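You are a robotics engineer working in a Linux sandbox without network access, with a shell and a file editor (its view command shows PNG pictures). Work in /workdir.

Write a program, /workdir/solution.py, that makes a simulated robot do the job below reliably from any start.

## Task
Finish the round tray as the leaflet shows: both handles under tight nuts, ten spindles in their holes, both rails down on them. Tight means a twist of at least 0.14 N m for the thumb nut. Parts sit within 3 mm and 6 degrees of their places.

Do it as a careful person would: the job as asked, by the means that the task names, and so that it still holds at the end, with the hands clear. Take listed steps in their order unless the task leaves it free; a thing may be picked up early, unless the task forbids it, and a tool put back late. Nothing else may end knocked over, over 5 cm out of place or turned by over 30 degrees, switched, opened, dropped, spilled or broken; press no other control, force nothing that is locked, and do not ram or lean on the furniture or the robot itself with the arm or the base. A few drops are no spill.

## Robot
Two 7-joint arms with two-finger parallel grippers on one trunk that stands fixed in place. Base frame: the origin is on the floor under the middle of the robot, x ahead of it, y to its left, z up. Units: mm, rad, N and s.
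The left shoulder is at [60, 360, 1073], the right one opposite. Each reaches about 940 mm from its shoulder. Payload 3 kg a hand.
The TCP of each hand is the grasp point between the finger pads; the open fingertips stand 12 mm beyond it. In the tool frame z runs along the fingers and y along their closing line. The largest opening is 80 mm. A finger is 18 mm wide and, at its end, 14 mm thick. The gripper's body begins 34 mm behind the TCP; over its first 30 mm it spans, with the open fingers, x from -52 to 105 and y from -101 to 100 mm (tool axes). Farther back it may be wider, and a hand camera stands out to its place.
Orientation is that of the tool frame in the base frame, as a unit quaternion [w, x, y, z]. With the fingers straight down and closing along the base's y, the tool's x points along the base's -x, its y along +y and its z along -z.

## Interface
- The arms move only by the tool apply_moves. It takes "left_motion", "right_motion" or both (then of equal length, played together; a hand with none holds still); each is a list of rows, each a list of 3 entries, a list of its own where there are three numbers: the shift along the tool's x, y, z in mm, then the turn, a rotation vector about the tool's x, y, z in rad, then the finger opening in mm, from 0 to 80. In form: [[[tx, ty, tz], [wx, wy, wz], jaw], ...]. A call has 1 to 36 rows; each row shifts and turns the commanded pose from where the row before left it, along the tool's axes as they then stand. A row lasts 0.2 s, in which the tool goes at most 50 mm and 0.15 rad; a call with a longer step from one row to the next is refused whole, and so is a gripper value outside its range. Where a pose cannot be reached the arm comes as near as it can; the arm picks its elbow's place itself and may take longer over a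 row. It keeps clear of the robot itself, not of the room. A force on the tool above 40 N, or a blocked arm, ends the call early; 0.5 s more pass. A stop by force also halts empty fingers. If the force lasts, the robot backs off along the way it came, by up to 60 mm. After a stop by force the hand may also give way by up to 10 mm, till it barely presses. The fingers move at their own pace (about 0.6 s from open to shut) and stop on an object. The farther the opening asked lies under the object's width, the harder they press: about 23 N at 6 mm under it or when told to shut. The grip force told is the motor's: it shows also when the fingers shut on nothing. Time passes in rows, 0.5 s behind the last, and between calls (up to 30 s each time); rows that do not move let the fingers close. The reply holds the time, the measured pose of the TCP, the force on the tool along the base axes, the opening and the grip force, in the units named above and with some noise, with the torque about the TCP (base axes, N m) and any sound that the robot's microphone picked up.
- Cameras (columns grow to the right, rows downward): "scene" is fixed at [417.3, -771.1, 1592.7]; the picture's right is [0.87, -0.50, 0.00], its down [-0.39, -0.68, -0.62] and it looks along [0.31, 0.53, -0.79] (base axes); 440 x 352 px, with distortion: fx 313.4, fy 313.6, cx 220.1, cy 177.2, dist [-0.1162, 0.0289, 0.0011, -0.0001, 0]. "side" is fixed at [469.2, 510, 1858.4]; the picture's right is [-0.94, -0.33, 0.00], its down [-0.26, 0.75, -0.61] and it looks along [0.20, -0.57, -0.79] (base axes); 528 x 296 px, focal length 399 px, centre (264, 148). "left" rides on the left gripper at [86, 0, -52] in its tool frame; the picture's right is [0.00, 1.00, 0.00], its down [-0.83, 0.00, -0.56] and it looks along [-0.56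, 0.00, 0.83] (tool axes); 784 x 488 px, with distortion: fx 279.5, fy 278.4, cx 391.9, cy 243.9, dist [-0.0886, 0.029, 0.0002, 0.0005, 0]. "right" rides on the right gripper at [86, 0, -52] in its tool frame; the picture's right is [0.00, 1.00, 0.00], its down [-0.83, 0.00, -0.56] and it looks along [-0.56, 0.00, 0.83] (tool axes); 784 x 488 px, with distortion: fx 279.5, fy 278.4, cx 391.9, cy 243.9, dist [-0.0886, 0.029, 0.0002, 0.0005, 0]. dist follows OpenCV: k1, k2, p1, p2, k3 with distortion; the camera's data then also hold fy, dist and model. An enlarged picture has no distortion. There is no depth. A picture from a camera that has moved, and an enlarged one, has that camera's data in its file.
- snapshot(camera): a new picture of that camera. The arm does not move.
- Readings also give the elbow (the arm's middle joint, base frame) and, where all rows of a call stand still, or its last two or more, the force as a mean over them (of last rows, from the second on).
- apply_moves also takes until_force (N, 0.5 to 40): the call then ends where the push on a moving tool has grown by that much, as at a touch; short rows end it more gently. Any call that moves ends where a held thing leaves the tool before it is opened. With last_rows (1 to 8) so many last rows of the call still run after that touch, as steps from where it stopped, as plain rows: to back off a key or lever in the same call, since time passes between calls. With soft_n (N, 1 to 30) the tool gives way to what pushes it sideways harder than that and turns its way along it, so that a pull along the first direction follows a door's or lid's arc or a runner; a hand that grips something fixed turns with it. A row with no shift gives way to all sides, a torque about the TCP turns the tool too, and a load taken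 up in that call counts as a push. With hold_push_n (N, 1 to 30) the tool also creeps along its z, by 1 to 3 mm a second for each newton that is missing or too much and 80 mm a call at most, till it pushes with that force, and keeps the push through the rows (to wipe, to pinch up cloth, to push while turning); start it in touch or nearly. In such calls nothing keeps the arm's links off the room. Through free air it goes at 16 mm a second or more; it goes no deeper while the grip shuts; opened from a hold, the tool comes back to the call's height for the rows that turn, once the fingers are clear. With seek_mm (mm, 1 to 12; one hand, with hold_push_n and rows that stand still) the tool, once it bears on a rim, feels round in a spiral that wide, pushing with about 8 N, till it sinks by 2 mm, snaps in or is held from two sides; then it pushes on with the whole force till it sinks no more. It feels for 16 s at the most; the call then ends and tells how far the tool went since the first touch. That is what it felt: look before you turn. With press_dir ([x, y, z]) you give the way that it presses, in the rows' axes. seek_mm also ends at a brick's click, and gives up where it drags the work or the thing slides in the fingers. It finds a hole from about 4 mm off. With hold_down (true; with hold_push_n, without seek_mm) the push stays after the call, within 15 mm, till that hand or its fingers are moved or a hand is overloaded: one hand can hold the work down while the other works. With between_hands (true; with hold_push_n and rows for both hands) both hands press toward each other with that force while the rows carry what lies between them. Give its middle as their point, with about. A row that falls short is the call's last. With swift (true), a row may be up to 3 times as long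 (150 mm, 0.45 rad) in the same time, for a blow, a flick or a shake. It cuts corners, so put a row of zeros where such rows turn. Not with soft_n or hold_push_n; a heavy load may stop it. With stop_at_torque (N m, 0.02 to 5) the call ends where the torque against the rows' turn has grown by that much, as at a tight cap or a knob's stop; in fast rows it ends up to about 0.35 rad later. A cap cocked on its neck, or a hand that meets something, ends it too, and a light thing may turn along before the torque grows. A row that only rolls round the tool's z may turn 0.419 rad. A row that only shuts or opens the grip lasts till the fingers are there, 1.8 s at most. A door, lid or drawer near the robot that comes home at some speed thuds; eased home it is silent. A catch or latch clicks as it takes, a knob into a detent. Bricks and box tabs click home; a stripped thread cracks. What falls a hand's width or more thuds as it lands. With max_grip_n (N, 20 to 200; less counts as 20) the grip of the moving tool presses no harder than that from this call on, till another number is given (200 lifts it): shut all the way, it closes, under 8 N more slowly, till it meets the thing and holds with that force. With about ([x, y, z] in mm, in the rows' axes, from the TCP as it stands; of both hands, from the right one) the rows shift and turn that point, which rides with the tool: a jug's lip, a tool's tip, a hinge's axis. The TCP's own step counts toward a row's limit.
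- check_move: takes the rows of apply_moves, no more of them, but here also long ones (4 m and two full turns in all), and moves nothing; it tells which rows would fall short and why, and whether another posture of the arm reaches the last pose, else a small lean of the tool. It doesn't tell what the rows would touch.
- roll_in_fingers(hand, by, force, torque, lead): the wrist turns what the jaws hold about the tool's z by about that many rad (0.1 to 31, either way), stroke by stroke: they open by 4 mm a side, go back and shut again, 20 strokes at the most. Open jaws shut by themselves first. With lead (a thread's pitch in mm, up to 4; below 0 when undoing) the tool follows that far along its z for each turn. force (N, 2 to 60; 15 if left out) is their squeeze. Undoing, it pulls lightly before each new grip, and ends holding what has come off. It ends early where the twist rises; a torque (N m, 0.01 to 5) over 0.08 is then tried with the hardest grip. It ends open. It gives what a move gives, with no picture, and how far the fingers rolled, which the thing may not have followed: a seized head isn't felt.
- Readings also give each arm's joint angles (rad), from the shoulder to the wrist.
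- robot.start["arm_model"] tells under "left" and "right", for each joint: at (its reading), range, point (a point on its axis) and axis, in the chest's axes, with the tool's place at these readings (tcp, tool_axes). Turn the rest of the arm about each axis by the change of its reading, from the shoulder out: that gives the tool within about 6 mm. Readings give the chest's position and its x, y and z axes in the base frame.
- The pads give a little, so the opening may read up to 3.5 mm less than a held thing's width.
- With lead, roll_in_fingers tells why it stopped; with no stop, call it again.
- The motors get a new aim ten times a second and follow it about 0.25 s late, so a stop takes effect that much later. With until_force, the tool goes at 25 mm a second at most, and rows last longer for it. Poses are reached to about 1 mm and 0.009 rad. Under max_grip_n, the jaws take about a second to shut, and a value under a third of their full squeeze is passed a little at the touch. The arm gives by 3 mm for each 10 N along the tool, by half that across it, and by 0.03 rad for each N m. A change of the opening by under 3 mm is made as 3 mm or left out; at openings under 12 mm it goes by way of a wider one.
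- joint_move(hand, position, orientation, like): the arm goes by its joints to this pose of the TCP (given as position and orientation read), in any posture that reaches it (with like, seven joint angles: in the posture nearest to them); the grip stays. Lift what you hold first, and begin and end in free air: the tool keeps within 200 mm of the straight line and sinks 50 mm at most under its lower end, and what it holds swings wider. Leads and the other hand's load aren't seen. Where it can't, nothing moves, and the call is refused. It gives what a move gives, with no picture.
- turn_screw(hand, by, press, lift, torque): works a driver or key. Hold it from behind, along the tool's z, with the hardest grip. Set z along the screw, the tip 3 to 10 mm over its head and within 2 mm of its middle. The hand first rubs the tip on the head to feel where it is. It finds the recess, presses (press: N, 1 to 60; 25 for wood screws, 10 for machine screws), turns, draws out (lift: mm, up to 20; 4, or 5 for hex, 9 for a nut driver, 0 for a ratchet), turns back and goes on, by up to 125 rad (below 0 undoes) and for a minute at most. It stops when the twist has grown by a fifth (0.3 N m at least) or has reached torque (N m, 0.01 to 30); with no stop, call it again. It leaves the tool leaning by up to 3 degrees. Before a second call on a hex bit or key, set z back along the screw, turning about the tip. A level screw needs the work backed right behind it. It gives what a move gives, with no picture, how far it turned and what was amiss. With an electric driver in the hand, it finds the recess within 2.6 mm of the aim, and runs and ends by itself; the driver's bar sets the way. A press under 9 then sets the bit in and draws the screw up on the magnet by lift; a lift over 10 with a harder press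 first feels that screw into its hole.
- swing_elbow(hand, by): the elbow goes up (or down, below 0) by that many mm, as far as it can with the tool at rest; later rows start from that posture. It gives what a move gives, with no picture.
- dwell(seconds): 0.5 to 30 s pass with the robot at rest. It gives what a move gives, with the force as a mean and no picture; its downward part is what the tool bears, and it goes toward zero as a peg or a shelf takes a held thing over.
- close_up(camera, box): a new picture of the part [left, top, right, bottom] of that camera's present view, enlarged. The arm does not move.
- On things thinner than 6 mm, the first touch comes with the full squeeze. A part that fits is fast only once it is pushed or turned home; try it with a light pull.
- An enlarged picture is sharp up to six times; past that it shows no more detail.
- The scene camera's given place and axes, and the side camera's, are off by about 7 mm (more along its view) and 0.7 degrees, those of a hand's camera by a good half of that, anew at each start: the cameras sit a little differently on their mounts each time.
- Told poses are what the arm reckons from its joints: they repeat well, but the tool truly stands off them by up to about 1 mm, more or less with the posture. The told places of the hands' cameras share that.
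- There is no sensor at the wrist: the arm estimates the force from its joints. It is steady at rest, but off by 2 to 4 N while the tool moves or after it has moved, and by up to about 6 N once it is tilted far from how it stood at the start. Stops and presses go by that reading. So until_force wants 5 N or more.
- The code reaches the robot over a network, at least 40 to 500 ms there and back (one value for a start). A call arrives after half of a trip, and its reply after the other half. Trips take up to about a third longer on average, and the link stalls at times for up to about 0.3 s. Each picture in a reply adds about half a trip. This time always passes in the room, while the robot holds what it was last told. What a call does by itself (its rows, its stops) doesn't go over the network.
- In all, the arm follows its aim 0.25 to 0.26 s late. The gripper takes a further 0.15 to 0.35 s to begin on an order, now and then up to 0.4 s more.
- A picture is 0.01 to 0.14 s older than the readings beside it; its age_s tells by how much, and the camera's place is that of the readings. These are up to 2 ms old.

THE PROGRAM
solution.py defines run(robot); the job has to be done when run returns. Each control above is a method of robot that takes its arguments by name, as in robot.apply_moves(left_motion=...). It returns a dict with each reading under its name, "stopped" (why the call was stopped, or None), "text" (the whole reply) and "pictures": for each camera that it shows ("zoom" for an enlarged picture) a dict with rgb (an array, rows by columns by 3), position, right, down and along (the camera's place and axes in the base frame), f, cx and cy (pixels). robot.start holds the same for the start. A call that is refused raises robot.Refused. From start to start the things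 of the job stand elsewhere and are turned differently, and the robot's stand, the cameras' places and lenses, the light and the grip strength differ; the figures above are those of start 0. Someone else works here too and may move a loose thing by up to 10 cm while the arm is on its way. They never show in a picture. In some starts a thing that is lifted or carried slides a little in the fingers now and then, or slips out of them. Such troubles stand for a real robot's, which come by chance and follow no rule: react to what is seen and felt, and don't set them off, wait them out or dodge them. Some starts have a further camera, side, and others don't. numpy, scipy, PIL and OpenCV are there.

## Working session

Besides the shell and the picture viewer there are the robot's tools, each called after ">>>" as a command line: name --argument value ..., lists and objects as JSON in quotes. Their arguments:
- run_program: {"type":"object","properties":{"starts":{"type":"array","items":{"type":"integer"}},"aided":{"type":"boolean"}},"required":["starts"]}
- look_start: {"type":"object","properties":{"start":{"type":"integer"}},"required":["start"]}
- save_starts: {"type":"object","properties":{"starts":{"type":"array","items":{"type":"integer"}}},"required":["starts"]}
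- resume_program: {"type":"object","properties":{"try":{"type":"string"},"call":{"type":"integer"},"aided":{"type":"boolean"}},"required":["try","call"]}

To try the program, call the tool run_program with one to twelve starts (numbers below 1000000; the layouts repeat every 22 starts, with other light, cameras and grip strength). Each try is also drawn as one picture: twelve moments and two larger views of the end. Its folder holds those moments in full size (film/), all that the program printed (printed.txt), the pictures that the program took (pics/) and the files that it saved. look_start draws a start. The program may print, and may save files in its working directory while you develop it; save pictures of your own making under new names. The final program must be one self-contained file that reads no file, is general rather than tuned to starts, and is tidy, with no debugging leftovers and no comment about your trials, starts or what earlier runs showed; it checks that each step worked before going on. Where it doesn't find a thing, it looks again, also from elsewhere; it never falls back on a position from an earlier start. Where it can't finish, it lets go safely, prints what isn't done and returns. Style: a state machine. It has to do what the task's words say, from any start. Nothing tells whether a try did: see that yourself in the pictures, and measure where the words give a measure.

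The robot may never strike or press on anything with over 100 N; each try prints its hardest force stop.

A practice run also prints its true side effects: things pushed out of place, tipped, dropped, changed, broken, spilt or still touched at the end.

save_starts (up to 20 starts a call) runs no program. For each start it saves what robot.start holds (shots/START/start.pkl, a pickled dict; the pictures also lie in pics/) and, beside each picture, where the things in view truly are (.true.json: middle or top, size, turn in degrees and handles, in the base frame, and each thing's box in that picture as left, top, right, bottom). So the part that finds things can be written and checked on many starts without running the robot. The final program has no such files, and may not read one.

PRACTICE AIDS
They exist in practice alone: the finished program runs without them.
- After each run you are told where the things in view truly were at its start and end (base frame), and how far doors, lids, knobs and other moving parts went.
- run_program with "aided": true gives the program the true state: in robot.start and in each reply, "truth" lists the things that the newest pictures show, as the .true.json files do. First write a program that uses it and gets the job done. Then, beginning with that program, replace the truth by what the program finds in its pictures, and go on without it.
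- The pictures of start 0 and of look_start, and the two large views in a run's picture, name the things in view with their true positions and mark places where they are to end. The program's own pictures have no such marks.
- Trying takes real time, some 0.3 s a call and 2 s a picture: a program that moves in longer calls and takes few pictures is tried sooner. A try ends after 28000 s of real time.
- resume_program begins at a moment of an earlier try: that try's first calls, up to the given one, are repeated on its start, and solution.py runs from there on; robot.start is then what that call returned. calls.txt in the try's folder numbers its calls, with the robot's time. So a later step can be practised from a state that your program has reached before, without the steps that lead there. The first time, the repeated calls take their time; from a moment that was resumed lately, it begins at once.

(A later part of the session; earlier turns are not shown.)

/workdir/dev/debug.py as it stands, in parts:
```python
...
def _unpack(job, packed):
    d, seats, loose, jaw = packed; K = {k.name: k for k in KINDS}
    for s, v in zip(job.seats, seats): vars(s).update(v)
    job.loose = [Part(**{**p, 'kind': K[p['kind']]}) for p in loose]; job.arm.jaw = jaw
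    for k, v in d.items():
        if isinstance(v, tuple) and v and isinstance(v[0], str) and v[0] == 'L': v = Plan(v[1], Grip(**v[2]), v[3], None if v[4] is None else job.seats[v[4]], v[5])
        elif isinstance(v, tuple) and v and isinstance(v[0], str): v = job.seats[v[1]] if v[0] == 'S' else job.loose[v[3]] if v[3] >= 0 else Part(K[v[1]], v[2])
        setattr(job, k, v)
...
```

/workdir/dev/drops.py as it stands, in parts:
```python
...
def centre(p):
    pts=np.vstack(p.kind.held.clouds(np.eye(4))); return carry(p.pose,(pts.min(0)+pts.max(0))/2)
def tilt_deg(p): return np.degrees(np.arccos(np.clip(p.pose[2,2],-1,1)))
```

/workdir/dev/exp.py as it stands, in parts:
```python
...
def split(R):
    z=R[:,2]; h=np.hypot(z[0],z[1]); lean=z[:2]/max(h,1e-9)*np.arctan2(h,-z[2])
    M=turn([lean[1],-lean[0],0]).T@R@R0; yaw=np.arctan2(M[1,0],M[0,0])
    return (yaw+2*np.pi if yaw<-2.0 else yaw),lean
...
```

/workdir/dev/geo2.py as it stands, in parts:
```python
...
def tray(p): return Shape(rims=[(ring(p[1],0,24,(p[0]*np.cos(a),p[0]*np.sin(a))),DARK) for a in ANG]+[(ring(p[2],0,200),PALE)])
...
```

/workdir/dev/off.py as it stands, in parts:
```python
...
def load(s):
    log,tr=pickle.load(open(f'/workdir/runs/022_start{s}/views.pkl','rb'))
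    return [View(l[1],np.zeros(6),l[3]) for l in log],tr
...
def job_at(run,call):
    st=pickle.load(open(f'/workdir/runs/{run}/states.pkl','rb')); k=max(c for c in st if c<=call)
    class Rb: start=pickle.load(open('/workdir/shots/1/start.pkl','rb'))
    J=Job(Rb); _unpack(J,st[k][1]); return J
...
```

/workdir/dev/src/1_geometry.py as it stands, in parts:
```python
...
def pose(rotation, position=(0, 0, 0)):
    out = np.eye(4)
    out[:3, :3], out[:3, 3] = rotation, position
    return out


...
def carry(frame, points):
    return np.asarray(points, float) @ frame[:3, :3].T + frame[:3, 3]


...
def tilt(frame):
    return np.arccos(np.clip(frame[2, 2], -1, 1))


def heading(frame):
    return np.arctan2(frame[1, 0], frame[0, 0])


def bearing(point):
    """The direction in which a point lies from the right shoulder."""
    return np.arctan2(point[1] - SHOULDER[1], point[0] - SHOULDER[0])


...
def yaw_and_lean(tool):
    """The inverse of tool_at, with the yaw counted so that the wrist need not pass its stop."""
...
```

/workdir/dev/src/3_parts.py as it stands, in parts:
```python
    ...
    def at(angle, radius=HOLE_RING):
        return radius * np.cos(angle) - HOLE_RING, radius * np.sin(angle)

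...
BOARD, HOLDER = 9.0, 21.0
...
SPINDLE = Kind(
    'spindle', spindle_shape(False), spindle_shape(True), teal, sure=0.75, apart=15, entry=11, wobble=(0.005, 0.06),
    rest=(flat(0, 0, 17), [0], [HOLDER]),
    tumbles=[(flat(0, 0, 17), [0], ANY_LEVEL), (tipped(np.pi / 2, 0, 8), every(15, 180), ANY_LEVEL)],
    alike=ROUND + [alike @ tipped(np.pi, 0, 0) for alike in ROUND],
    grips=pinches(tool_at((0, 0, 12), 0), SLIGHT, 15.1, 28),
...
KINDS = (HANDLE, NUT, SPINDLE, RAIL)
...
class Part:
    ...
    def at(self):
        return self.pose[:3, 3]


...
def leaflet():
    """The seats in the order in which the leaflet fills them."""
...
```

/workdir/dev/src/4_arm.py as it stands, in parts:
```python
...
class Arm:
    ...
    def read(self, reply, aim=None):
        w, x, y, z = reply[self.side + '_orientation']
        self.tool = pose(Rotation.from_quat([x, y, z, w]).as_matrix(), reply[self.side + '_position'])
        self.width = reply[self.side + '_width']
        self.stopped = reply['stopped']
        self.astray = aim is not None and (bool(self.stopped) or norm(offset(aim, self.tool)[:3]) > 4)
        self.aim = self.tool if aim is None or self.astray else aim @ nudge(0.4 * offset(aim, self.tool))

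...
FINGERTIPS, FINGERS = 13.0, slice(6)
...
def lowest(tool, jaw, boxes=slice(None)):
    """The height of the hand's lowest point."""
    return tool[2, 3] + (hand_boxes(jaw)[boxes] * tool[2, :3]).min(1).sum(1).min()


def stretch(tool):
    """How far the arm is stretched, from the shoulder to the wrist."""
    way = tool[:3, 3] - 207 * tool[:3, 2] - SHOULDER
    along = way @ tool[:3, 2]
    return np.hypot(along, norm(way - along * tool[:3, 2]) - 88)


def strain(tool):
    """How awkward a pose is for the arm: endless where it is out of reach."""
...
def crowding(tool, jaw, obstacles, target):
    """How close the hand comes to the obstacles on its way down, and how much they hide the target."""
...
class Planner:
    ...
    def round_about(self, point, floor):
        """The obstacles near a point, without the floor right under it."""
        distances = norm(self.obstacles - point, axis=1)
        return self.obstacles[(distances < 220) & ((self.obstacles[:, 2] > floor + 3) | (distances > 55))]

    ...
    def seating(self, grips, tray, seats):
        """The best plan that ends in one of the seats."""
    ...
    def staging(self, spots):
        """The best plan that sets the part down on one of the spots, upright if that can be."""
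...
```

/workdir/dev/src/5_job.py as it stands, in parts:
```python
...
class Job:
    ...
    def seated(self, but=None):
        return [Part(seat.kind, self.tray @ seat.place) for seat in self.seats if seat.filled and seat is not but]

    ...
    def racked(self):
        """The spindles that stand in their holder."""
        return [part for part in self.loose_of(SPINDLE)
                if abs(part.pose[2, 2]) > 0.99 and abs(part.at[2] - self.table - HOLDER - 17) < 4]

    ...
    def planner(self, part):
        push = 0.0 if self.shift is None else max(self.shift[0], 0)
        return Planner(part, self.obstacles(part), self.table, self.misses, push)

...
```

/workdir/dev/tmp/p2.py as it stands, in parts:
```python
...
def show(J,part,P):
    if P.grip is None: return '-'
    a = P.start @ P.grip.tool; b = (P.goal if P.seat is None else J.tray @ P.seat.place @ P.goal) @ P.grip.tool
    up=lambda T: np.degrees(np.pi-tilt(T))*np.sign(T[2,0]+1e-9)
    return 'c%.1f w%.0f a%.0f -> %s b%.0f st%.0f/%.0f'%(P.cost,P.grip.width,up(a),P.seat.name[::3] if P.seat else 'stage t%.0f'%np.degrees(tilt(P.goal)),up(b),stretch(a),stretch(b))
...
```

```bash
cd /workdir; cat dev/tmp/p3.py; echo ------; cat dev/tmp/p2.py; echo -----; cat dev/drops.py; echo -----; cat /tmp/x5.py; echo ----; cat dev/off.py; cat dev/build.py
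```

```text
__name__='x'
exec(open('/workdir/dev/tmp/p2.py').read())
seen=set()
for run,c,kn,n,packed in pickle.load(open(sys.argv[1],'rb')):
    J=job_at(run,c); _unpack(J,packed)
    for s in J.seats: s.kind=[k for k in KINDS if k.name in s.name][0]
    if (run[-2:],c)==('42',277): print([(p.kind.name,p.at.round()) for p in J.loose])
    new=J.loose[n:]; J.loose=J.loose[:n]
    J.seats=leaflet(); k0={'handle':0,'nut':2,'spindle':13,'rail':17}[kn]
    for s in J.seats[:k0]: s.filled=s.done=True
    J.shift=None
    for part in new:
        key=(run,tuple((part.at/12).round()))
        if key in seen: continue
        seen.add(key); t=time.time(); J.loose.append(part); seat=J.seats[k0]; kind=part.kind; pl=J.planner(part)
        P=pl.seating(kind.grips,J.tray,[seat])
        if P.grip is None and kind is SPINDLE: P=pl.seating(kind.rescues,J.tray,[s for s in J.seats if s.kind is kind and not s.filled])
        if P.grip is None: P=pl.staging(carry(J.tray,SPOTS))
        print(run[-2:],kn[0],centre(part).round(),'t%d h%d'%(tilt_deg(part),np.degrees(heading(part.pose))),show(J,part,P),'%.0fs'%(time.time()-t),flush=True); J.loose.remove(part)
------
exec(open('/workdir/dev/drops.py').read())
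def show(J,part,P):
    if P.grip is None: return '-'
    a = P.start @ P.grip.tool; b = (P.goal if P.seat is None else J.tray @ P.seat.place @ P.goal) @ P.grip.tool
    up=lambda T: np.degrees(np.pi-tilt(T))*np.sign(T[2,0]+1e-9)
    return 'c%.1f w%.0f a%.0f -> %s b%.0f st%.0f/%.0f'%(P.cost,P.grip.width,up(a),P.seat.name[::3] if P.seat else 'stage t%.0f'%np.degrees(tilt(P.goal)),up(b),stretch(a),stretch(b))
if __name__=='__main__':
  out=[]
  for run,c,kind,J,V,tr,at in cases(sys.argv[2:]):
    t=time.time(); mid=V[0].tool[:3,3]; J.look_round=lambda p,h=None:V; J.seat=[s for s in J.seats if s.kind is kind][0]; J.shift=None
    J.loose=[p for p in J.loose if norm((p.at-mid)[:2])>240]; n=len(J.loose)
    for k in KINDS:
        if J.missing(k)>0: J.find(V,k,mid)
    n=len(J.loose)
    if J.missing(kind)>0: J.find_fallen(V,kind,mid)
    del J.look_round; out.append((run,c,kind.name,n,_pack(J)))
    print(run[-2:],c,kind.name,' '.join('%s t%d%s'%(centre(p).round(),tilt_deg(p),'' if kind is NUT or any(norm(centre(p)-t_['centre'])<4 for t_ in tr) else ' FALSE') for p in J.loose[n:]),'%.0fs'%(time.time()-t),flush=True)
    pickle.dump(out,open(sys.argv[1],'wb'))
-----
exec(open('/workdir/dev/off.py').read())
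NAMES={'handle':'bow handle','rail':'curved rail','spindle':'spindle','nut':'thumb nut'}
def cases(only=None):
    for r in sorted(glob.glob('/workdir/runs/040_*')):
        run=os.path.basename(r); P=run_pics(run)
        for n,f,at,c,tr in pickle.load(open(r+'/drops.pkl','rb')):
            kind=[k for k in KINDS if k.name in n][0]
            if only and kind.name not in only: continue
            J=job_at(run,c)
            for s in J.seats: s.kind=[k for k in KINDS if k.name in s.name][0]
            calls=[k for k in P if k>c][:4]
            J.hold=None
            yield run,c,kind,J,[view_at(run,k,J) for k in calls],[t for t in tr if t['name']==NAMES[kind.name]],at
def centre(p):
    pts=np.vstack(p.kind.held.clouds(np.eye(4))); return carry(p.pose,(pts.min(0)+pts.max(0))/2)
def tilt_deg(p): return np.degrees(np.arccos(np.clip(p.pose[2,2],-1,1)))
-----
_out = open('cyc.txt', 'w'); PH = dict(p=0); DROPS = []
def out(*a): print(*a, file=_out, flush=True)
def cycles(job, rng):
    arm = job.arm; last = {}; rd = arm.read
    def read(reply, aim=None): last['t'] = last.get('t', '') + ('H' if 'heard' in reply['text'] else ''); last['f'] = np.array(reply['right_ft_force']); rd(reply, aim)
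    arm.read = read; job.seat.filled = False
    def state():
        v = [job.look()]; t0 = job.tray; there = job.follow_tray(v); sh, T = job.refit(v, RAIL, job.tray @ job.seat.place, (1, 1, 2, .04, .04, .01))
        return there and sh > .7 and norm((T - job.tray @ job.seat.place)[:3, 3]) < 2.2 and norm((t0 - job.tray)[:2, 3]) < 1.5, T
    good, T = state(); out('first', good)
    for n in range(26 if good else 0):
        goal = flat(*T[:3, 3], heading(T)) @ job.twist @ job.grip; last['t'] = ''
        arm.move(goal, step=1, rest=2, jaw=26); arm.set_jaw(0, max_grip_n=20); job.hold = inv(job.grip)
        if not job.holding() or arm.stopped or last['t']: out('REGRIP', arm.stopped, last['t']); break
        gap = rng.choice([0.5, 1.2, 3.0])
        arm.move(raised(goal, 22), step=3, rest=2, max_grip_n=200)
        v = job.look_at_hold()
        if not (job.follow_hold(v, RAIL.held) and job.follow_tray(v, 2.0)): out('UNSEEN', last['t']); break
        z0 = job.seat_pose()[2, 3]
        ok = arm.move(job.seat_pose(14), step=4, rest=2) and arm.move(job.seat_pose(max(2, gap)), step=1.2, until_force=5); z1 = arm.tool[2, 3] - z0
        if ok: arm.move(job.seat_pose(gap), step=0.6, rest=1, until_force=5)
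        job.follow_hold(job.look_at_hold(), RAIL.held); z2 = (arm.tool - job.seat_pose())[2, 3]; c = last['t']
        if z2 > gap + 1.5 and job.holding(): out('CAUGHT %.1f' % z2); arm.move(raised(arm.tool, 8), step=2); job.insert(); z2 = (arm.tool - job.seat_pose())[2, 3]; gap = 0.9
        job.let_go(); good, T = state()
        out('G', gap, '%.1f %.1f' % (z1, z2), repr((c, last['t'])), 'ok' if good else 'BAD')
        if not good: break
    del arm.read; job.hold = None; arm.move(raised(arm.tool, 40), step=5, jaw=32, max_grip_n=200); job.seat.filled = True
_place = Job.place
def place(self):
    if self.seat.name.startswith(('near sp', 'near rail')): return _place(self)
    rng = PH['rng']; arm = self.arm; mv = arm.move; calls = []
    arm.move = lambda goal, **k: (calls.append((goal, k)), True)[1]
    self.travel(self.seat_pose()); del arm.move
    up, over = calls[0][0], calls[-1][0]; f = rng.uniform(-0.4, 1.1); jaw = self.part.kind.jaw + 10
    if f < 0: mv(raised(arm.aim, (up - arm.aim)[2, 3] * (1 + 1.5 * f)), step=18); at = arm.tool[:3, 3]; arm.set_jaw(jaw)
    else:
        mv(up, step=18); a, b = (np.hstack([T[:3, 3], *yaw_and_lean(T)]) for T in (arm.aim, over)); p = a + min(f, 1) * 0.7 * (b - a)
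        mv(tool_at(p[:3], p[3], p[4:])); at = arm.tool[:3, 3]; mv(over, jaw=jaw, rest=2)
    self.hold = None; c0 = _n['calls']; self.look_round(at)
    DROPS.append((self.seat.name, f, at, c0, _n['truth'])); pickle.dump(DROPS, open('drops.pkl', 'wb'))
    self.seat.done = True
    return State.CHOOSE
Job.place = place
Job.tray_shift = lambda self: None
def HOOK(job, state):
    if state is State.CHOOSE and PH['p'] == 0:
        PH['p'] = 1; PH['rng'] = np.random.default_rng(int(abs(job.mount[0]) * 1e6))
        job.seats = [job.seats[k] for k in (12, 13, 14, 15, 16, 17, 0, 1, 11, 6, 7, 8, 9, 10, 2, 3, 4, 5)]
        for s in job.seats[6:]:
            if s.place[0, 3] > 0: s.place[0, 3] -= 70
    if state is State.CHECK and job.seat.kind is RAIL:
        cycles(job, PH['rng']); job.seat.done = True
        return State.CHOOSE
    if state is State.CHOOSE and job.seat is not None and job.seat.tries > 1 and not job.seat.name.startswith('near sp'): job.seat.done = True
    if state is State.CHOOSE and job.searches > 0: job.seat.done = True; job.searches = 0
    if state is State.INSPECT: return None
    return state
----
import pickle,time,glob,sys
for f in ('1_geometry','2_vision','3_parts'): exec(open(f'/workdir/dev/src/{f}.py').read())
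np.set_printoptions(precision=2,suppress=True,linewidth=220)
def load(s):
    log,tr=pickle.load(open(f'/workdir/runs/022_start{s}/views.pkl','rb'))
    return [View(l[1],np.zeros(6),l[3]) for l in log],tr
def six(T): o=offset(np.eye(4),T); return np.r_[o[:3],np.degrees(o[3:])]
def draw(view,items,up=1):
    img=cv2.resize(view.rgb[:,:,::-1].astype(np.uint8),None,fx=up,fy=up,interpolation=cv2.INTER_CUBIC)
    for shape,where in items:
        p,n,t=outline(view,shape,where)
        for u,v in (view.project(carry(where,p))+.5)*up-.5: cv2.circle(img,(int(u*16),int(v*16)),14,(0,255,0),-1,cv2.LINE_AA,4)
    return img
for f in ('4_arm','5_job'): exec(open(f'/workdir/dev/src/{f}.py').read())
import json,re,os
_d=open('/workdir/dev/debug.py').read(); exec(_d[_d.index('def _pack'):_d.index('_ff = Job')])
def run_pics(run):
    """call number -> picture file"""
    calls=[int(l.split()[0]) for l in open(f'/workdir/runs/{run}/calls.txt') if re.search('snapshot|close_up',l)]
    files=sorted((f for f in glob.glob(f'/workdir/runs/{run}/pics/*.png') if not os.path.basename(f).startswith('000')),key=lambda f:int(os.path.basename(f).split('_')[0]))
    return dict(zip(calls[len(calls)-len(files):],files))
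def width_at(run,call):
    w=80
    for l in open(f'/workdir/runs/{run}/debug.txt'):
        m=re.match(r'\s+#(\d+) .* w ([\d.]+)',l)
        if m and int(m[1])<call: w=float(m[2])
    return w
def job_at(run,call):
    st=pickle.load(open(f'/workdir/runs/{run}/states.pkl','rb')); k=max(c for c in st if c<=call)
    class Rb: start=pickle.load(open('/workdir/shots/1/start.pkl','rb'))
    J=Job(Rb); _unpack(J,st[k][1]); return J
def view_at(run,call,J):
    f=run_pics(run)[call]; p=json.load(open(f[:-4]+'.json')); p['rgb']=cv2.imread(f)[:,:,::-1]
    return View(p,J.mount,width_at(run,call))
"""python3 dev/build.py final | dev [run_folder call] [extra.py]"""
import sys,glob,pickle
src=''.join(open(f).read() for f in sorted(glob.glob('/workdir/dev/src/*.py')))
if sys.argv[1]=='dev':
    src+=open('/workdir/dev/debug.py').read(); a=sys.argv[2:]
    if a and not a[0].endswith('.py'):
        st=pickle.load(open(f'/workdir/runs/{a[0]}/states.pkl','rb'))[int(a[1])]; src+='RESUME = %r\n'%pickle.dumps(st); a=a[2:]; print('resume in',st[0])
    if a: src+=open(a[0]).read()
open('/workdir/solution.py','w').write(src); compile(src,'solution.py','exec')
```

```bash
cd /workdir; python3 dev/build.py final; cat > dev/tmp/p4.py <<'EOF'
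__name__='x'
exec(open('/workdir/dev/tmp/p2.py').read())
seen=set()
def each(f):
  for run,c,kn,n,packed in pickle.load(open(f,'rb')):
    J=job_at(run,c); _unpack(J,packed)
    for s in J.seats: s.kind=[k for k in KINDS if k.name in s.name][0]
    new=J.loose[n:]; J.loose=J.loose[:n]
    J.seats=leaflet(); k0={'handle':0,'nut':2,'spindle':13,'rail':17}[kn]
    for s in J.seats[:k0]: s.filled=s.done=True
    J.shift=None
    for part in new:
        key=(run,tuple((part.at/12).round()))
        if key in seen: continue
        seen.add(key); J.loose.append(part)
        yield run,J,part,J.seats[k0]
        J.loose.remove(part)
if len(sys.argv)>2:
  for run,J,part,seat in each(sys.argv[1]):
    if not any(run[-2:]==a.split(',')[0] and abs(part.at[0]-float(a.split(',')[1]))<3 for a in sys.argv[2:]): continue
    pl=J.planner(part); print(run,part.at.round(1),'tilt',tilt_deg(part),'floor',pl.floor,'tray',J.tray[:3,3],'head',np.degrees(heading(part.pose)))
    near=pl.round_about(part.at,pl.floor)
    for g in part.kind.rescues:
        for i,al in enumerate(part.kind.alike):
            T=part.pose@al@g.tool
            if abs(T[2,1])<0.05 and T[2,2]<-0.5:
                print(' gl%.2f al%d lean%4.0f yaw%.2f st%.0f strain%.1f low%.1f/%.1f crowd %.1f'%(np.pi-tilt(g.tool),i,np.degrees(np.pi-tilt(T))*np.sign(T[2,0]),yaw_and_lean(T)[0]-bearing(T[:3,3]),stretch(T),strain(T),lowest(T,g.jaw,FINGERS)-pl.floor,lowest(T,g.jaw)-pl.floor,crowding(T,g.jaw,near,carry(T,(0,0,10)))))
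EOF
python3 dev/tmp/p4.py /tmp/fa.pkl 31,773 | head -120
```

```text
040_start31 [ 773.2 -234.   767.4] tilt 88.3588151662741 floor 758.9020330506936 tray [ 747.65 -254.77  760.1 ] head -88.2582321910792
 gl1.76 al0 lean -12 yaw-1.71 st650 strain1.0 low0.5/0.5 crowd inf
 gl1.76 al24 lean  -9 yaw1.42 st640 strain0.6 low0.7/0.7 crowd inf
 gl1.68 al0 lean  -8 yaw-1.71 st647 strain0.7 low1.6/1.6 crowd inf
 gl1.68 al24 lean  -5 yaw1.42 st641 strain0.3 low1.8/1.8 crowd inf
 gl1.60 al0 lean  -3 yaw-1.71 st644 strain0.4 low2.7/2.7 crowd inf
 gl1.60 al24 lean  -0 yaw1.42 st643 strain0.0 low3.0/3.0 crowd inf
 gl1.52 al0 lean   1 yaw-1.71 st641 strain0.2 low3.5/3.5 crowd inf
 gl1.52 al24 lean   5 yaw1.42 st646 strain0.3 low2.7/2.7 crowd inf
 gl1.44 al0 lean   6 yaw-1.71 st640 strain0.6 low3.2/3.2 crowd inf
 gl1.44 al24 lean   9 yaw1.42 st649 strain0.6 low2.4/2.4 crowd inf
 gl1.36 al0 lean  10 yaw-1.71 st638 strain0.9 low2.9/2.9 crowd inf
 gl1.36 al24 lean  14 yaw1.42 st653 strain1.0 low2.2/2.2 crowd inf
 gl1.28 al0 lean  15 yaw-1.71 st638 strain1.2 low2.7/2.7 crowd inf
 gl1.28 al24 lean  18 yaw1.42 st657 strain1.3 low2.0/2.0 crowd inf
 gl1.20 al0 lean  20 yaw-1.71 st637 strain1.5 low2.5/2.5 crowd inf
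 gl1.20 al24 lean  23 yaw1.42 st662 strain1.6 low1.9/1.9 crowd inf
 gl1.12 al0 lean  24 yaw-1.70 st638 strain1.8 low2.4/2.4 crowd inf
 gl1.12 al24 lean  27 yaw1.41 st667 strain1.9 low1.7/1.7 crowd inf
 gl1.04 al0 lean  29 yaw-1.70 st639 strain2.2 low2.3/2.3 crowd inf
 gl1.04 al24 lean  32 yaw1.41 st672 strain2.2 low1.7/1.7 crowd inf
 gl0.96 al0 lean  33 yaw-1.70 st640 strain2.5 low2.2/2.2 crowd inf
 gl0.96 al24 lean  37 yaw1.41 st678 strain2.6 low1.6/1.6 crowd inf
 gl0.88 al0 lean  38 yaw-1.70 st642 strain2.8 low2.2/2.2 crowd inf
 gl0.88 al24 lean  41 yaw1.41 st685 strain2.9 low1.7/1.7 crowd inf
 gl0.80 al0 lean  43 yaw-1.70 st645 strain3.1 low2.2/2.2 crowd inf
 gl0.80 al24 lean  46 yaw1.41 st692 strain3.2 low1.7/1.7 crowd inf
 gl0.72 al0 lean  47 yaw-1.70 st648 strain3.4 low2.3/2.3 crowd inf
 gl0.72 al24 lean  50 yaw1.41 st698 strain3.8 low1.8/1.8 crowd inf
 gl0.64 al0 lean  52 yaw-1.70 st652 strain3.8 low2.4/2.4 crowd inf
 gl0.64 al24 lean  55 yaw1.41 st706 strain4.5 low1.9/0.4 crowd inf
 gl0.56 al0 lean  56 yaw-1.70 st656 strain4.1 low2.6/-0.6 crowd inf
 gl0.56 al24 lean  60 yaw1.41 st713 straininf low2.1/-5.1 crowd inf
 gl0.56 al12 lean -56 yaw1.45 st659 strain3.9 low-6.6/-51.6 crowd inf
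 gl0.56 al36 lean -60 yaw-1.74 st717 straininf low-7.4/-58.3 crowd inf
 gl0.64 al12 lean -52 yaw1.45 st654 strain3.6 low-6.2/-42.7 crowd inf
 gl0.64 al36 lean -55 yaw-1.74 st710 straininf low-7.1/-49.7 crowd inf
 gl0.72 al12 lean -47 yaw1.45 st650 strain3.3 low-5.8/-33.5 crowd inf
 gl0.72 al36 lean -50 yaw-1.74 st703 strain4.2 low-6.7/-40.7 crowd inf
 gl0.80 al12 lean -43 yaw1.45 st647 strain3.0 low-5.2/-24.1 crowd inf
 gl0.80 al36 lean -46 yaw-1.74 st696 strain3.5 low-6.2/-31.4 crowd inf
 gl0.88 al12 lean -38 yaw1.45 st644 strain2.7 low-4.6/-14.4 crowd inf
 gl0.88 al36 lean -41 yaw-1.74 st689 strain3.0 low-5.6/-21.9 crowd inf
 gl0.96 al12 lean -33 yaw1.45 st642 strain2.3 low-3.8/-4.5 crowd inf
 gl0.96 al36 lean -37 yaw-1.74 st682 strain2.7 low-4.9/-12.2 crowd inf
 gl1.04 al12 lean -29 yaw1.45 st640 strain2.0 low-3.0/-3.0 crowd inf
 gl1.04 al36 lean -32 yaw-1.74 st676 strain2.4 low-4.2/-4.2 crowd inf
 gl1.12 al12 lean -24 yaw1.45 st638 strain1.7 low-2.1/-2.1 crowd inf
 gl1.12 al36 lean -27 yaw-1.74 st670 strain2.1 low-3.3/-3.3 crowd inf
 gl1.20 al12 lean -20 yaw1.45 st638 strain1.4 low-1.2/-1.2 crowd inf
 gl1.20 al36 lean -23 yaw-1.74 st665 strain1.8 low-2.4/-2.4 crowd inf
 gl1.28 al12 lean -15 yaw1.45 st637 strain1.1 low-0.1/-0.1 crowd inf
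 gl1.28 al36 lean -18 yaw-1.74 st660 strain1.4 low-1.5/-1.5 crowd inf
 gl1.36 al12 lean -10 yaw1.45 st638 strain0.7 low0.9/0.9 crowd inf
 gl1.36 al36 lean -14 yaw-1.74 st656 strain1.1 low-0.4/-0.4 crowd inf
 gl1.44 al12 lean  -6 yaw1.45 st639 strain0.4 low2.1/2.1 crowd inf
 gl1.44 al36 lean  -9 yaw-1.74 st652 strain0.8 low0.7/0.7 crowd inf
 gl1.52 al12 lean  -1 yaw1.45 st640 strain0.1 low3.2/3.2 crowd inf
 gl1.52 al36 lean  -5 yaw-1.74 st648 strain0.5 low1.8/1.8 crowd inf
 gl1.60 al12 lean   3 yaw1.45 st642 strain0.2 low3.3/3.3 crowd inf
 gl1.60 al36 lean   0 yaw-1.74 st645 strain0.2 low3.0/3.0 crowd inf
 gl1.68 al12 lean   8 yaw1.45 st645 strain0.6 low3.1/3.1 crowd inf
 gl1.68 al36 lean   5 yaw-1.74 st643 strain0.5 low2.7/2.7 crowd inf
 gl1.76 al12 lean  12 yaw1.45 st648 strain0.9 low2.8/2.8 crowd inf
 gl1.76 al36 lean   9 yaw-1.73 st641 strain0.8 low2.4/2.4 crowd inf
 gl1.57 al3 lean -45 yaw2.99 st822 straininf low-7.2/-29.9 crowd inf
 gl1.57 al4 lean -30 yaw2.99 st764 straininf low-4.9/-4.9 crowd inf
 gl1.57 al5 lean -15 yaw2.99 st705 strain1.8 low-1.8/-1.8 crowd inf
 gl1.57 al6 lean  -2 yaw3.00 st649 strain0.2 low1.9/1.9 crowd inf
 gl1.57 al7 lean  15 yaw3.00 st602 strain1.1 low1.0/1.0 crowd inf
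 gl1.57 al8 lean  30 yaw3.00 st570 strain2.2 low0.6/0.6 crowd inf
 gl1.57 al9 lean  45 yaw3.01 st556 strain3.2 low0.6/0.6 crowd inf
 gl1.57 al39 lean  45 yaw-0.16 st814 straininf low0.6/0.6 crowd inf
 gl1.57 al40 lean  30 yaw-0.15 st754 straininf low0.6/0.6 crowd inf
 gl1.57 al41 lean  15 yaw-0.15 st694 strain1.1 low1.0/1.0 crowd inf
 gl1.57 al42 lean   2 yaw-0.15 st638 strain0.2 low1.9/1.9 crowd inf
 gl1.57 al43 lean -15 yaw-0.14 st592 strain1.1 low-1.8/-1.8 crowd inf
 gl1.57 al44 lean -30 yaw-0.14 st562 strain2.2 low-4.9/-4.9 crowd inf
 gl1.57 al45 lean -45 yaw-0.13 st552 strain3.2 low-7.2/-29.9 crowd inf
040_start31 [ 773.6 -234.5  767. ] tilt 88.2364376793475 floor 758.4389986161963 tray [ 747.65 -254.77  760.1 ] head -88.12901943588535
 gl1.76 al0 lean -13 yaw-1.71 st651 strain1.0 low0.5/0.5 crowd inf
 gl1.76 al24 lean  -9 yaw1.42 st640 strain0.6 low0.7/0.7 crowd inf
 gl1.68 al0 lean  -8 yaw-1.71 st647 strain0.7 low1.6/1.6 crowd inf
 gl1.68 al24 lean  -4 yaw1.42 st642 strain0.3 low1.9/1.9 crowd inf
 gl1.60 al0 lean  -3 yaw-1.71 st644 strain0.4 low2.7/2.7 crowd inf
 gl1.60 al24 lean   0 yaw1.42 st644 strain0.0 low3.0/3.0 crowd inf
 gl1.52 al0 lean   1 yaw-1.71 st642 strain0.2 low3.5/3.5 crowd inf
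 gl1.52 al24 lean   5 yaw1.42 st646 strain0.3 low2.7/2.7 crowd inf
 gl1.44 al0 lean   6 yaw-1.70 st640 strain0.6 low3.3/3.3 crowd inf
 gl1.44 al24 lean   9 yaw1.42 st650 strain0.7 low2.4/2.4 crowd inf
 gl1.36 al0 lean  10 yaw-1.70 st639 strain0.9 low3.0/3.0 crowd inf
 gl1.36 al24 lean  14 yaw1.42 st653 strain1.0 low2.2/2.2 crowd inf
 gl1.28 al0 lean  15 yaw-1.70 st638 strain1.2 low2.8/2.8 crowd inf
 gl1.28 al24 lean  18 yaw1.42 st657 strain1.3 low2.0/2.0 crowd inf
 gl1.20 al0 lean  19 yaw-1.70 st638 strain1.5 low2.6/2.6 crowd inf
 gl1.20 al24 lean  23 yaw1.42 st662 strain1.6 low1.9/1.9 crowd inf
 gl1.12 al0 lean  24 yaw-1.70 st638 strain1.8 low2.4/2.4 crowd inf
 gl1.12 al24 lean  28 yaw1.42 st667 strain1.9 low1.8/1.8 crowd inf
 gl1.04 al0 lean  29 yaw-1.70 st639 strain2.2 low2.3/2.3 crowd inf
 gl1.04 al24 lean  32 yaw1.42 st673 strain2.3 low1.7/1.7 crowd inf
 gl0.96 al0 lean  33 yaw-1.70 st641 strain2.5 low2.3/2.3 crowd inf
 gl0.96 al24 lean  37 yaw1.42 st679 strain2.6 low1.7/1.7 crowd inf
 gl0.88 al0 lean  38 yaw-1.70 st643 strain2.8 low2.3/2.3 crowd inf
 gl0.88 al24 lean  41 yaw1.41 st685 strain2.9 low1.7/1.7 crowd inf
 gl0.80 al0 lean  42 yaw-1.70 st646 strain3.1 low2.3/2.3 crowd inf
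 gl0.80 al24 lean  46 yaw1.41 st692 strain3.2 low1.7/1.7 crowd inf
 gl0.72 al0 lean  47 yaw-1.70 st649 strain3.4 low2.4/2.4 crowd inf
 gl0.72 al24 lean  51 yaw1.41 st699 strain3.8 low1.8/1.8 crowd inf
 gl0.64 al0 lean  52 yaw-1.69 st653 strain3.8 low2.5/2.5 crowd inf
 gl0.64 al24 lean  55 yaw1.41 st706 strain4.6 low2.0/0.3 crowd inf
 gl0.56 al0 lean  56 yaw-1.69 st657 strain4.1 low2.6/-0.4 crowd inf
 gl0.56 al24 lean  60 yaw1.41 st713 straininf low2.1/-5.3 crowd inf
 gl0.56 al12 lean -56 yaw1.46 st660 strain3.9 low-6.5/-51.3 crowd inf
 gl0.56 al36 lean -60 yaw-1.74 st718 straininf low-7.4/-58.5 crowd inf
 gl0.64 al12 lean -52 yaw1.46 st655 strain3.6 low-6.2/-42.4 crowd inf
 gl0.64 al36 lean -55 yaw-1.74 st710 straininf low-7.1/-49.9 crowd inf
 gl0.72 al12 lean -47 yaw1.46 st651 strain3.3 low-5.7/-33.2 crowd inf
 gl0.72 al36 lean -51 yaw-1.74 st703 strain4.2 low-6.7/-40.9 crowd inf
 gl0.80 al12 lean -42 yaw1.46 st648 strain3.0 low-5.1/-23.7 crowd inf
 gl0.80 al36 lean -46 yaw-1.74 st696 strain3.5 low-6.2/-31.7 crowd inf
```

```bash
cd /workdir; cat > dev/tmp/p5.py <<'EOF'
import sys; A=sys.argv; sys.argv=A[:2]
exec(open('/workdir/dev/tmp/p4.py').read())
for run,J,part,seat in each(A[1]):
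    if run[-2:]=='31' and abs(part.at[0]-773)<3:
        print([(p.kind.name[0],p.at.round().tolist()) for p in J.loose if norm(p.at-part.at)<150],[(p.kind.name[0],p.at.round().tolist()) for p in J.seated() if norm(p.at-part.at)<150])
        pl=J.planner(part); near=pl.round_about(part.at,pl.floor); print(near[norm(near-part.at,axis=1)<40][:10]); break
EOF
python3 dev/tmp/p5.py /tmp/fa.pkl
```

```text
[('h', [757.0, -269.0, 760.0]), ('s', [773.0, -234.0, 767.0])] [('h', [749.0, -133.0, 760.0]), ('h', [746.0, -377.0, 760.0]), ('n', [691.0, -132.0, 770.0]), ('n', [807.0, -133.0, 770.0]), ('n', [804.0, -377.0, 770.0]), ('s', [856.0, -348.0, 777.0]), ('s', [881.0, -305.0, 777.0]), ('s', [891.0, -257.0, 777.0]), ('s', [883.0, -208.0, 777.0]), ('s', [858.0, -164.0, 777.0]), ('r', [891.0, -257.0, 794.0])]
[[ 734.66 -237.4   762.13]
 [ 734.66 -237.4   773.93]
 [ 736.08 -229.82  762.13]
 [ 737.7  -251.14  762.13]
 [ 737.35 -247.03  762.13]
 [ 737.35 -247.03  773.93]
 [ 738.03 -247.89  779.43]
 [ 738.46 -237.86  762.13]
 [ 738.46 -237.86  773.93]
 [ 737.67 -238.6   782.55]]
```

```bash
cd /workdir; cat > dev/tmp/p3.py <<'EOF'
import sys; A=sys.argv; sys.argv=A[:2]
exec(open('/workdir/dev/tmp/p4.py').read())
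for run,J,part,seat in each(A[1]):
    keep=J.loose; t=time.time(); kind=part.kind
    J.loose=[part]+[p for p in keep if p is not part and (p in J.racked() or abs(p.at[2]-J.table-BOARD)<3)]
    pl=J.planner(part)
    P=pl.seating(kind.grips,J.tray,[seat])
    if P.grip is None and kind is SPINDLE: P=pl.seating(kind.rescues,J.tray,[s for s in J.seats if s.kind is kind and not s.filled])
    if P.grip is None: P=pl.staging(carry(J.tray,SPOTS))
    print(run[-2:],kind.name[0],centre(part).round(),'r%.0f'%norm((centre(part)-J.tray[:3,3])[:2]),'t%d h%d'%(tilt_deg(part),np.degrees(heading(part.pose))),show(J,part,P),'%.0fs'%(time.time()-t),flush=True); J.loose=keep
EOF
python3 dev/tmp/p3.py /tmp/fa.pkl > /tmp/pa.txt & python3 dev/tmp/p3.py /tmp/fb.pkl > /tmp/pb.txt; wait; cat /tmp/pa.txt /tmp/pb.txt
```

```text
29 s [ 766. -187.  768.] r83 t89 h-39 c16.6 w15 a-3 -> stage t87 b0 st661/623 1s
29 s [ 749. -214.  768.] r58 t89 h-37 c16.0 w15 a-1 -> stage t92 b0 st623/619 0s
29 s [ 749. -370.  768.] r101 t90 h-157 - 0s
29 s [ 784. -179.  768.] r94 t89 h-50 c17.8 w15 a-2 -> stage t87 b0 st675/623 1s
29 s [704. -88. 749.] r191 t0 h112 c0.0 w15 a0 -> nrpd  b0 st621/505 0s
29 s [ 819. -161.  768.] r124 t90 h121 c17.5 w55 a0 -> stage t90 b0 st698/579 3s
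30 s [ 717. -106.  748.] r173 t0 h-41 c1.5 w15 a1 -> nrpd  b0 st627/509 4s
30 s [ 786. -216.  788.] r59 t0 h2 c0.1 w15 a1 -> nrpd  b0 st657/509 0s
30 s [ 787. -216.  788.] r60 t0 h18 c0.0 w15 a1 -> nrpd  b0 st658/509 0s
30 s [746. -94. 731.] r179 t73 h69 - 0s
30 s [787. 214. 749.] r486 t88 h-90 - 0s
30 s [661. -39. 739.] r255 t9 h-25 c2.4 w15 a-1 -> nrpd  b9 st609/493 7s
30 s [ 859. -121.  727.] r177 t86 h49 - 0s
30 s [ 761. -102.  727.] r170 t93 h-133 - 0s
31 s [ 773. -234.  767.] r33 t88 h-88 c17.0 w55 a2 -> stage t90 b0 st638/568 4s
31 s [ 638. -168.  764.] r139 t110 h90 - 1s
31 s [634.  39. 769.] r315 t0 h-11 c0.1 w15 a-1 -> nrpd  b0 st619/493 0s
31 s [ 633. -212.  728.] r123 t122 h79 - 1s
31 s [614. -12. 749.] r277 t90 h133 c6.2 w15 a43 -> nrpd  b-46 st575/489 0s
31 s [ 774. -235.  767.] r33 t88 h-88 c17.0 w55 a2 -> stage t90 b0 st649/568 4s
31 s [711. -13. 749.] r245 t90 h132 c7.6 w15 a48 -> nrpd  b-41 st650/485 0s
32 s [ 764. -183.  767.] r76 t89 h-32 c16.1 w15 a2 -> stage t92 b0 st649/632 1s
32 s [ 753. -219.  768.] r42 t91 h164 c7.9 w15 a34 -> nrpd  b-55 st546/474 0s
32 s [ 767. -128.  767.] r130 t88 h-62 c16.8 w55 a1 -> stage t90 b0 st667/537 4s
32 s [ 804. -202.  767.] r67 t89 h-68 c17.4 w55 a0 -> stage t90 b0 st673/537 3s
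32 s [804. -92. 748.] r171 t0 h-95 - 8s
33 s [651. 113. 762.] r386 t26 h89 c1.9 w15 a3 -> nrpd  b-24 st685/496 0s
33 s [651. 114. 761.] r386 t27 h90 c2.0 w15 a0 -> nrpd  b-28 st680/498 0s
33 s [773. -96. 727.] r167 t89 h2 - 0s
33 s [ 811. -203.  767.] r88 t89 h-34 c17.3 w15 a-3 -> stage t87 b0 st667/609 1s
33 s [745. 114. 761.] r375 t29 h89 c4.7 w15 a-18 -> nrpd  b-38 st705/432 0s
34 s [679.  12. 748.] r289 t89 h-79 c16.9 w55 a1 -> stage t90 b0 st639/533 3s
34 s [ 760. -204.  768.] r61 t90 h-110 c16.1 w15 a2 -> stage t92 b0 st631/626 0s
34 s [566.  65. 741.] r384 t85 h89 - 0s
34 s [ 590. -144.  728.] r211 t88 h-66 c15.9 w15 a-0 -> stage t92 b0 st502/628 1s
34 s [800. -43. 769.] r225 t0 h94 c1.4 w15 a-7 -> nrpd  b-7 st700/495 0s
34 s [773.  13. 748.] r278 t90 h99 c7.1 w15 a40 -> nrpd  b-50 st703/533 0s
37 s [ 753. -163.  768.] r112 t90 h102 c17.3 w55 a0 -> stage t90 b0 st633/583 3s
37 s [551.  90. 740.] r423 t76 h9 - 0s
37 s [800. -14. 749.] r262 t90 h111 - 0s
37 s [766. -43. 749.] r230 t89 h75 c17.5 w15 a2 -> stage t92 b0 st688/628 0s
37 s [648.  88. 740.] r380 t75 h7 c8.6 w15 a49 -> nrpd  b-55 st576/462 0s
42 s [565. 110. 743.] r424 t66 h-8 - 1s
42 s [ 829. -205.  767.] r87 t88 h-78 - 0s
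42 s [ 674. -186.  768.] r120 t90 h170 c17.1 w55 a1 -> stage t90 b0 st558/583 3s
42 s [ 782. -258.  768.] r18 t89 h-42 c16.1 w15 a-1 -> stage t92 b0 st648/630 0s
42 s [ 674. -186.  768.] r120 t88 h-8 c17.4 w55 a2 -> stage t90 b0 st550/583 4s
42 s [653. 105. 741.] r385 t69 h-6 - 0s
29 h [ 765. -429.  770.] r159 t19 h-103 c2.6 w9 a-9 -> ltal b10 st632/624 0s
29 h [ 792. -511.  758.] r243 t10 h79 c0.8 w9 a10 -> ltal b0 st659/654 0s
29 r [ 768. -509.  752.] r238 t40 h75 - 2s
30 h [ 773. -531.  757.] r260 t8 h-147 c0.7 w9 a2 -> ltal b-7 st656/682 0s
30 n [ 689. -109.  730.] r180 t0 h161 c2.2 w19 a-3 -> nre t b-3 st606/595 1s
30 n [561. -96. 729.] r270 t89 h-90 c15.8 w20 a0 -> stage t90 b0 st496/626 0s
31 n [650. -13. 740.] r261 t90 h14 - 0s
32 n [ 724. -101.  734.] r163 t0 h-142 - 9s
33 h [ 750. -444.  770.] r183 t31 h-116 c4.2 w9 a-26 -> ltal b10 st543/611 0s
33 n [594.  43. 729.] r339 t90 h164 - 0s
33 n [ 710. -100.  729.] r165 t90 h0 - 0s
33 n [709. -99. 729.] r166 t89 h62 - 0s
34 n [ 621. -115.  730.] r207 t90 h-174 c15.9 w20 a0 -> stage t90 b0 st540/626 0s
37 h [ 770. -446.  770.] r172 t26 h66 c2.2 w9 a-27 -> ltal b0 st688/655 0s
42 h [ 770. -437.  743.] r173 t25 h179 c4.9 w77 a-15 -> stage t9 b-32 st649/577 1s
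42 n [ 582. -182.  730.] r200 t89 h-43 c16.1 w19 a-2 -> stage t92 b0 st479/623 0s
```

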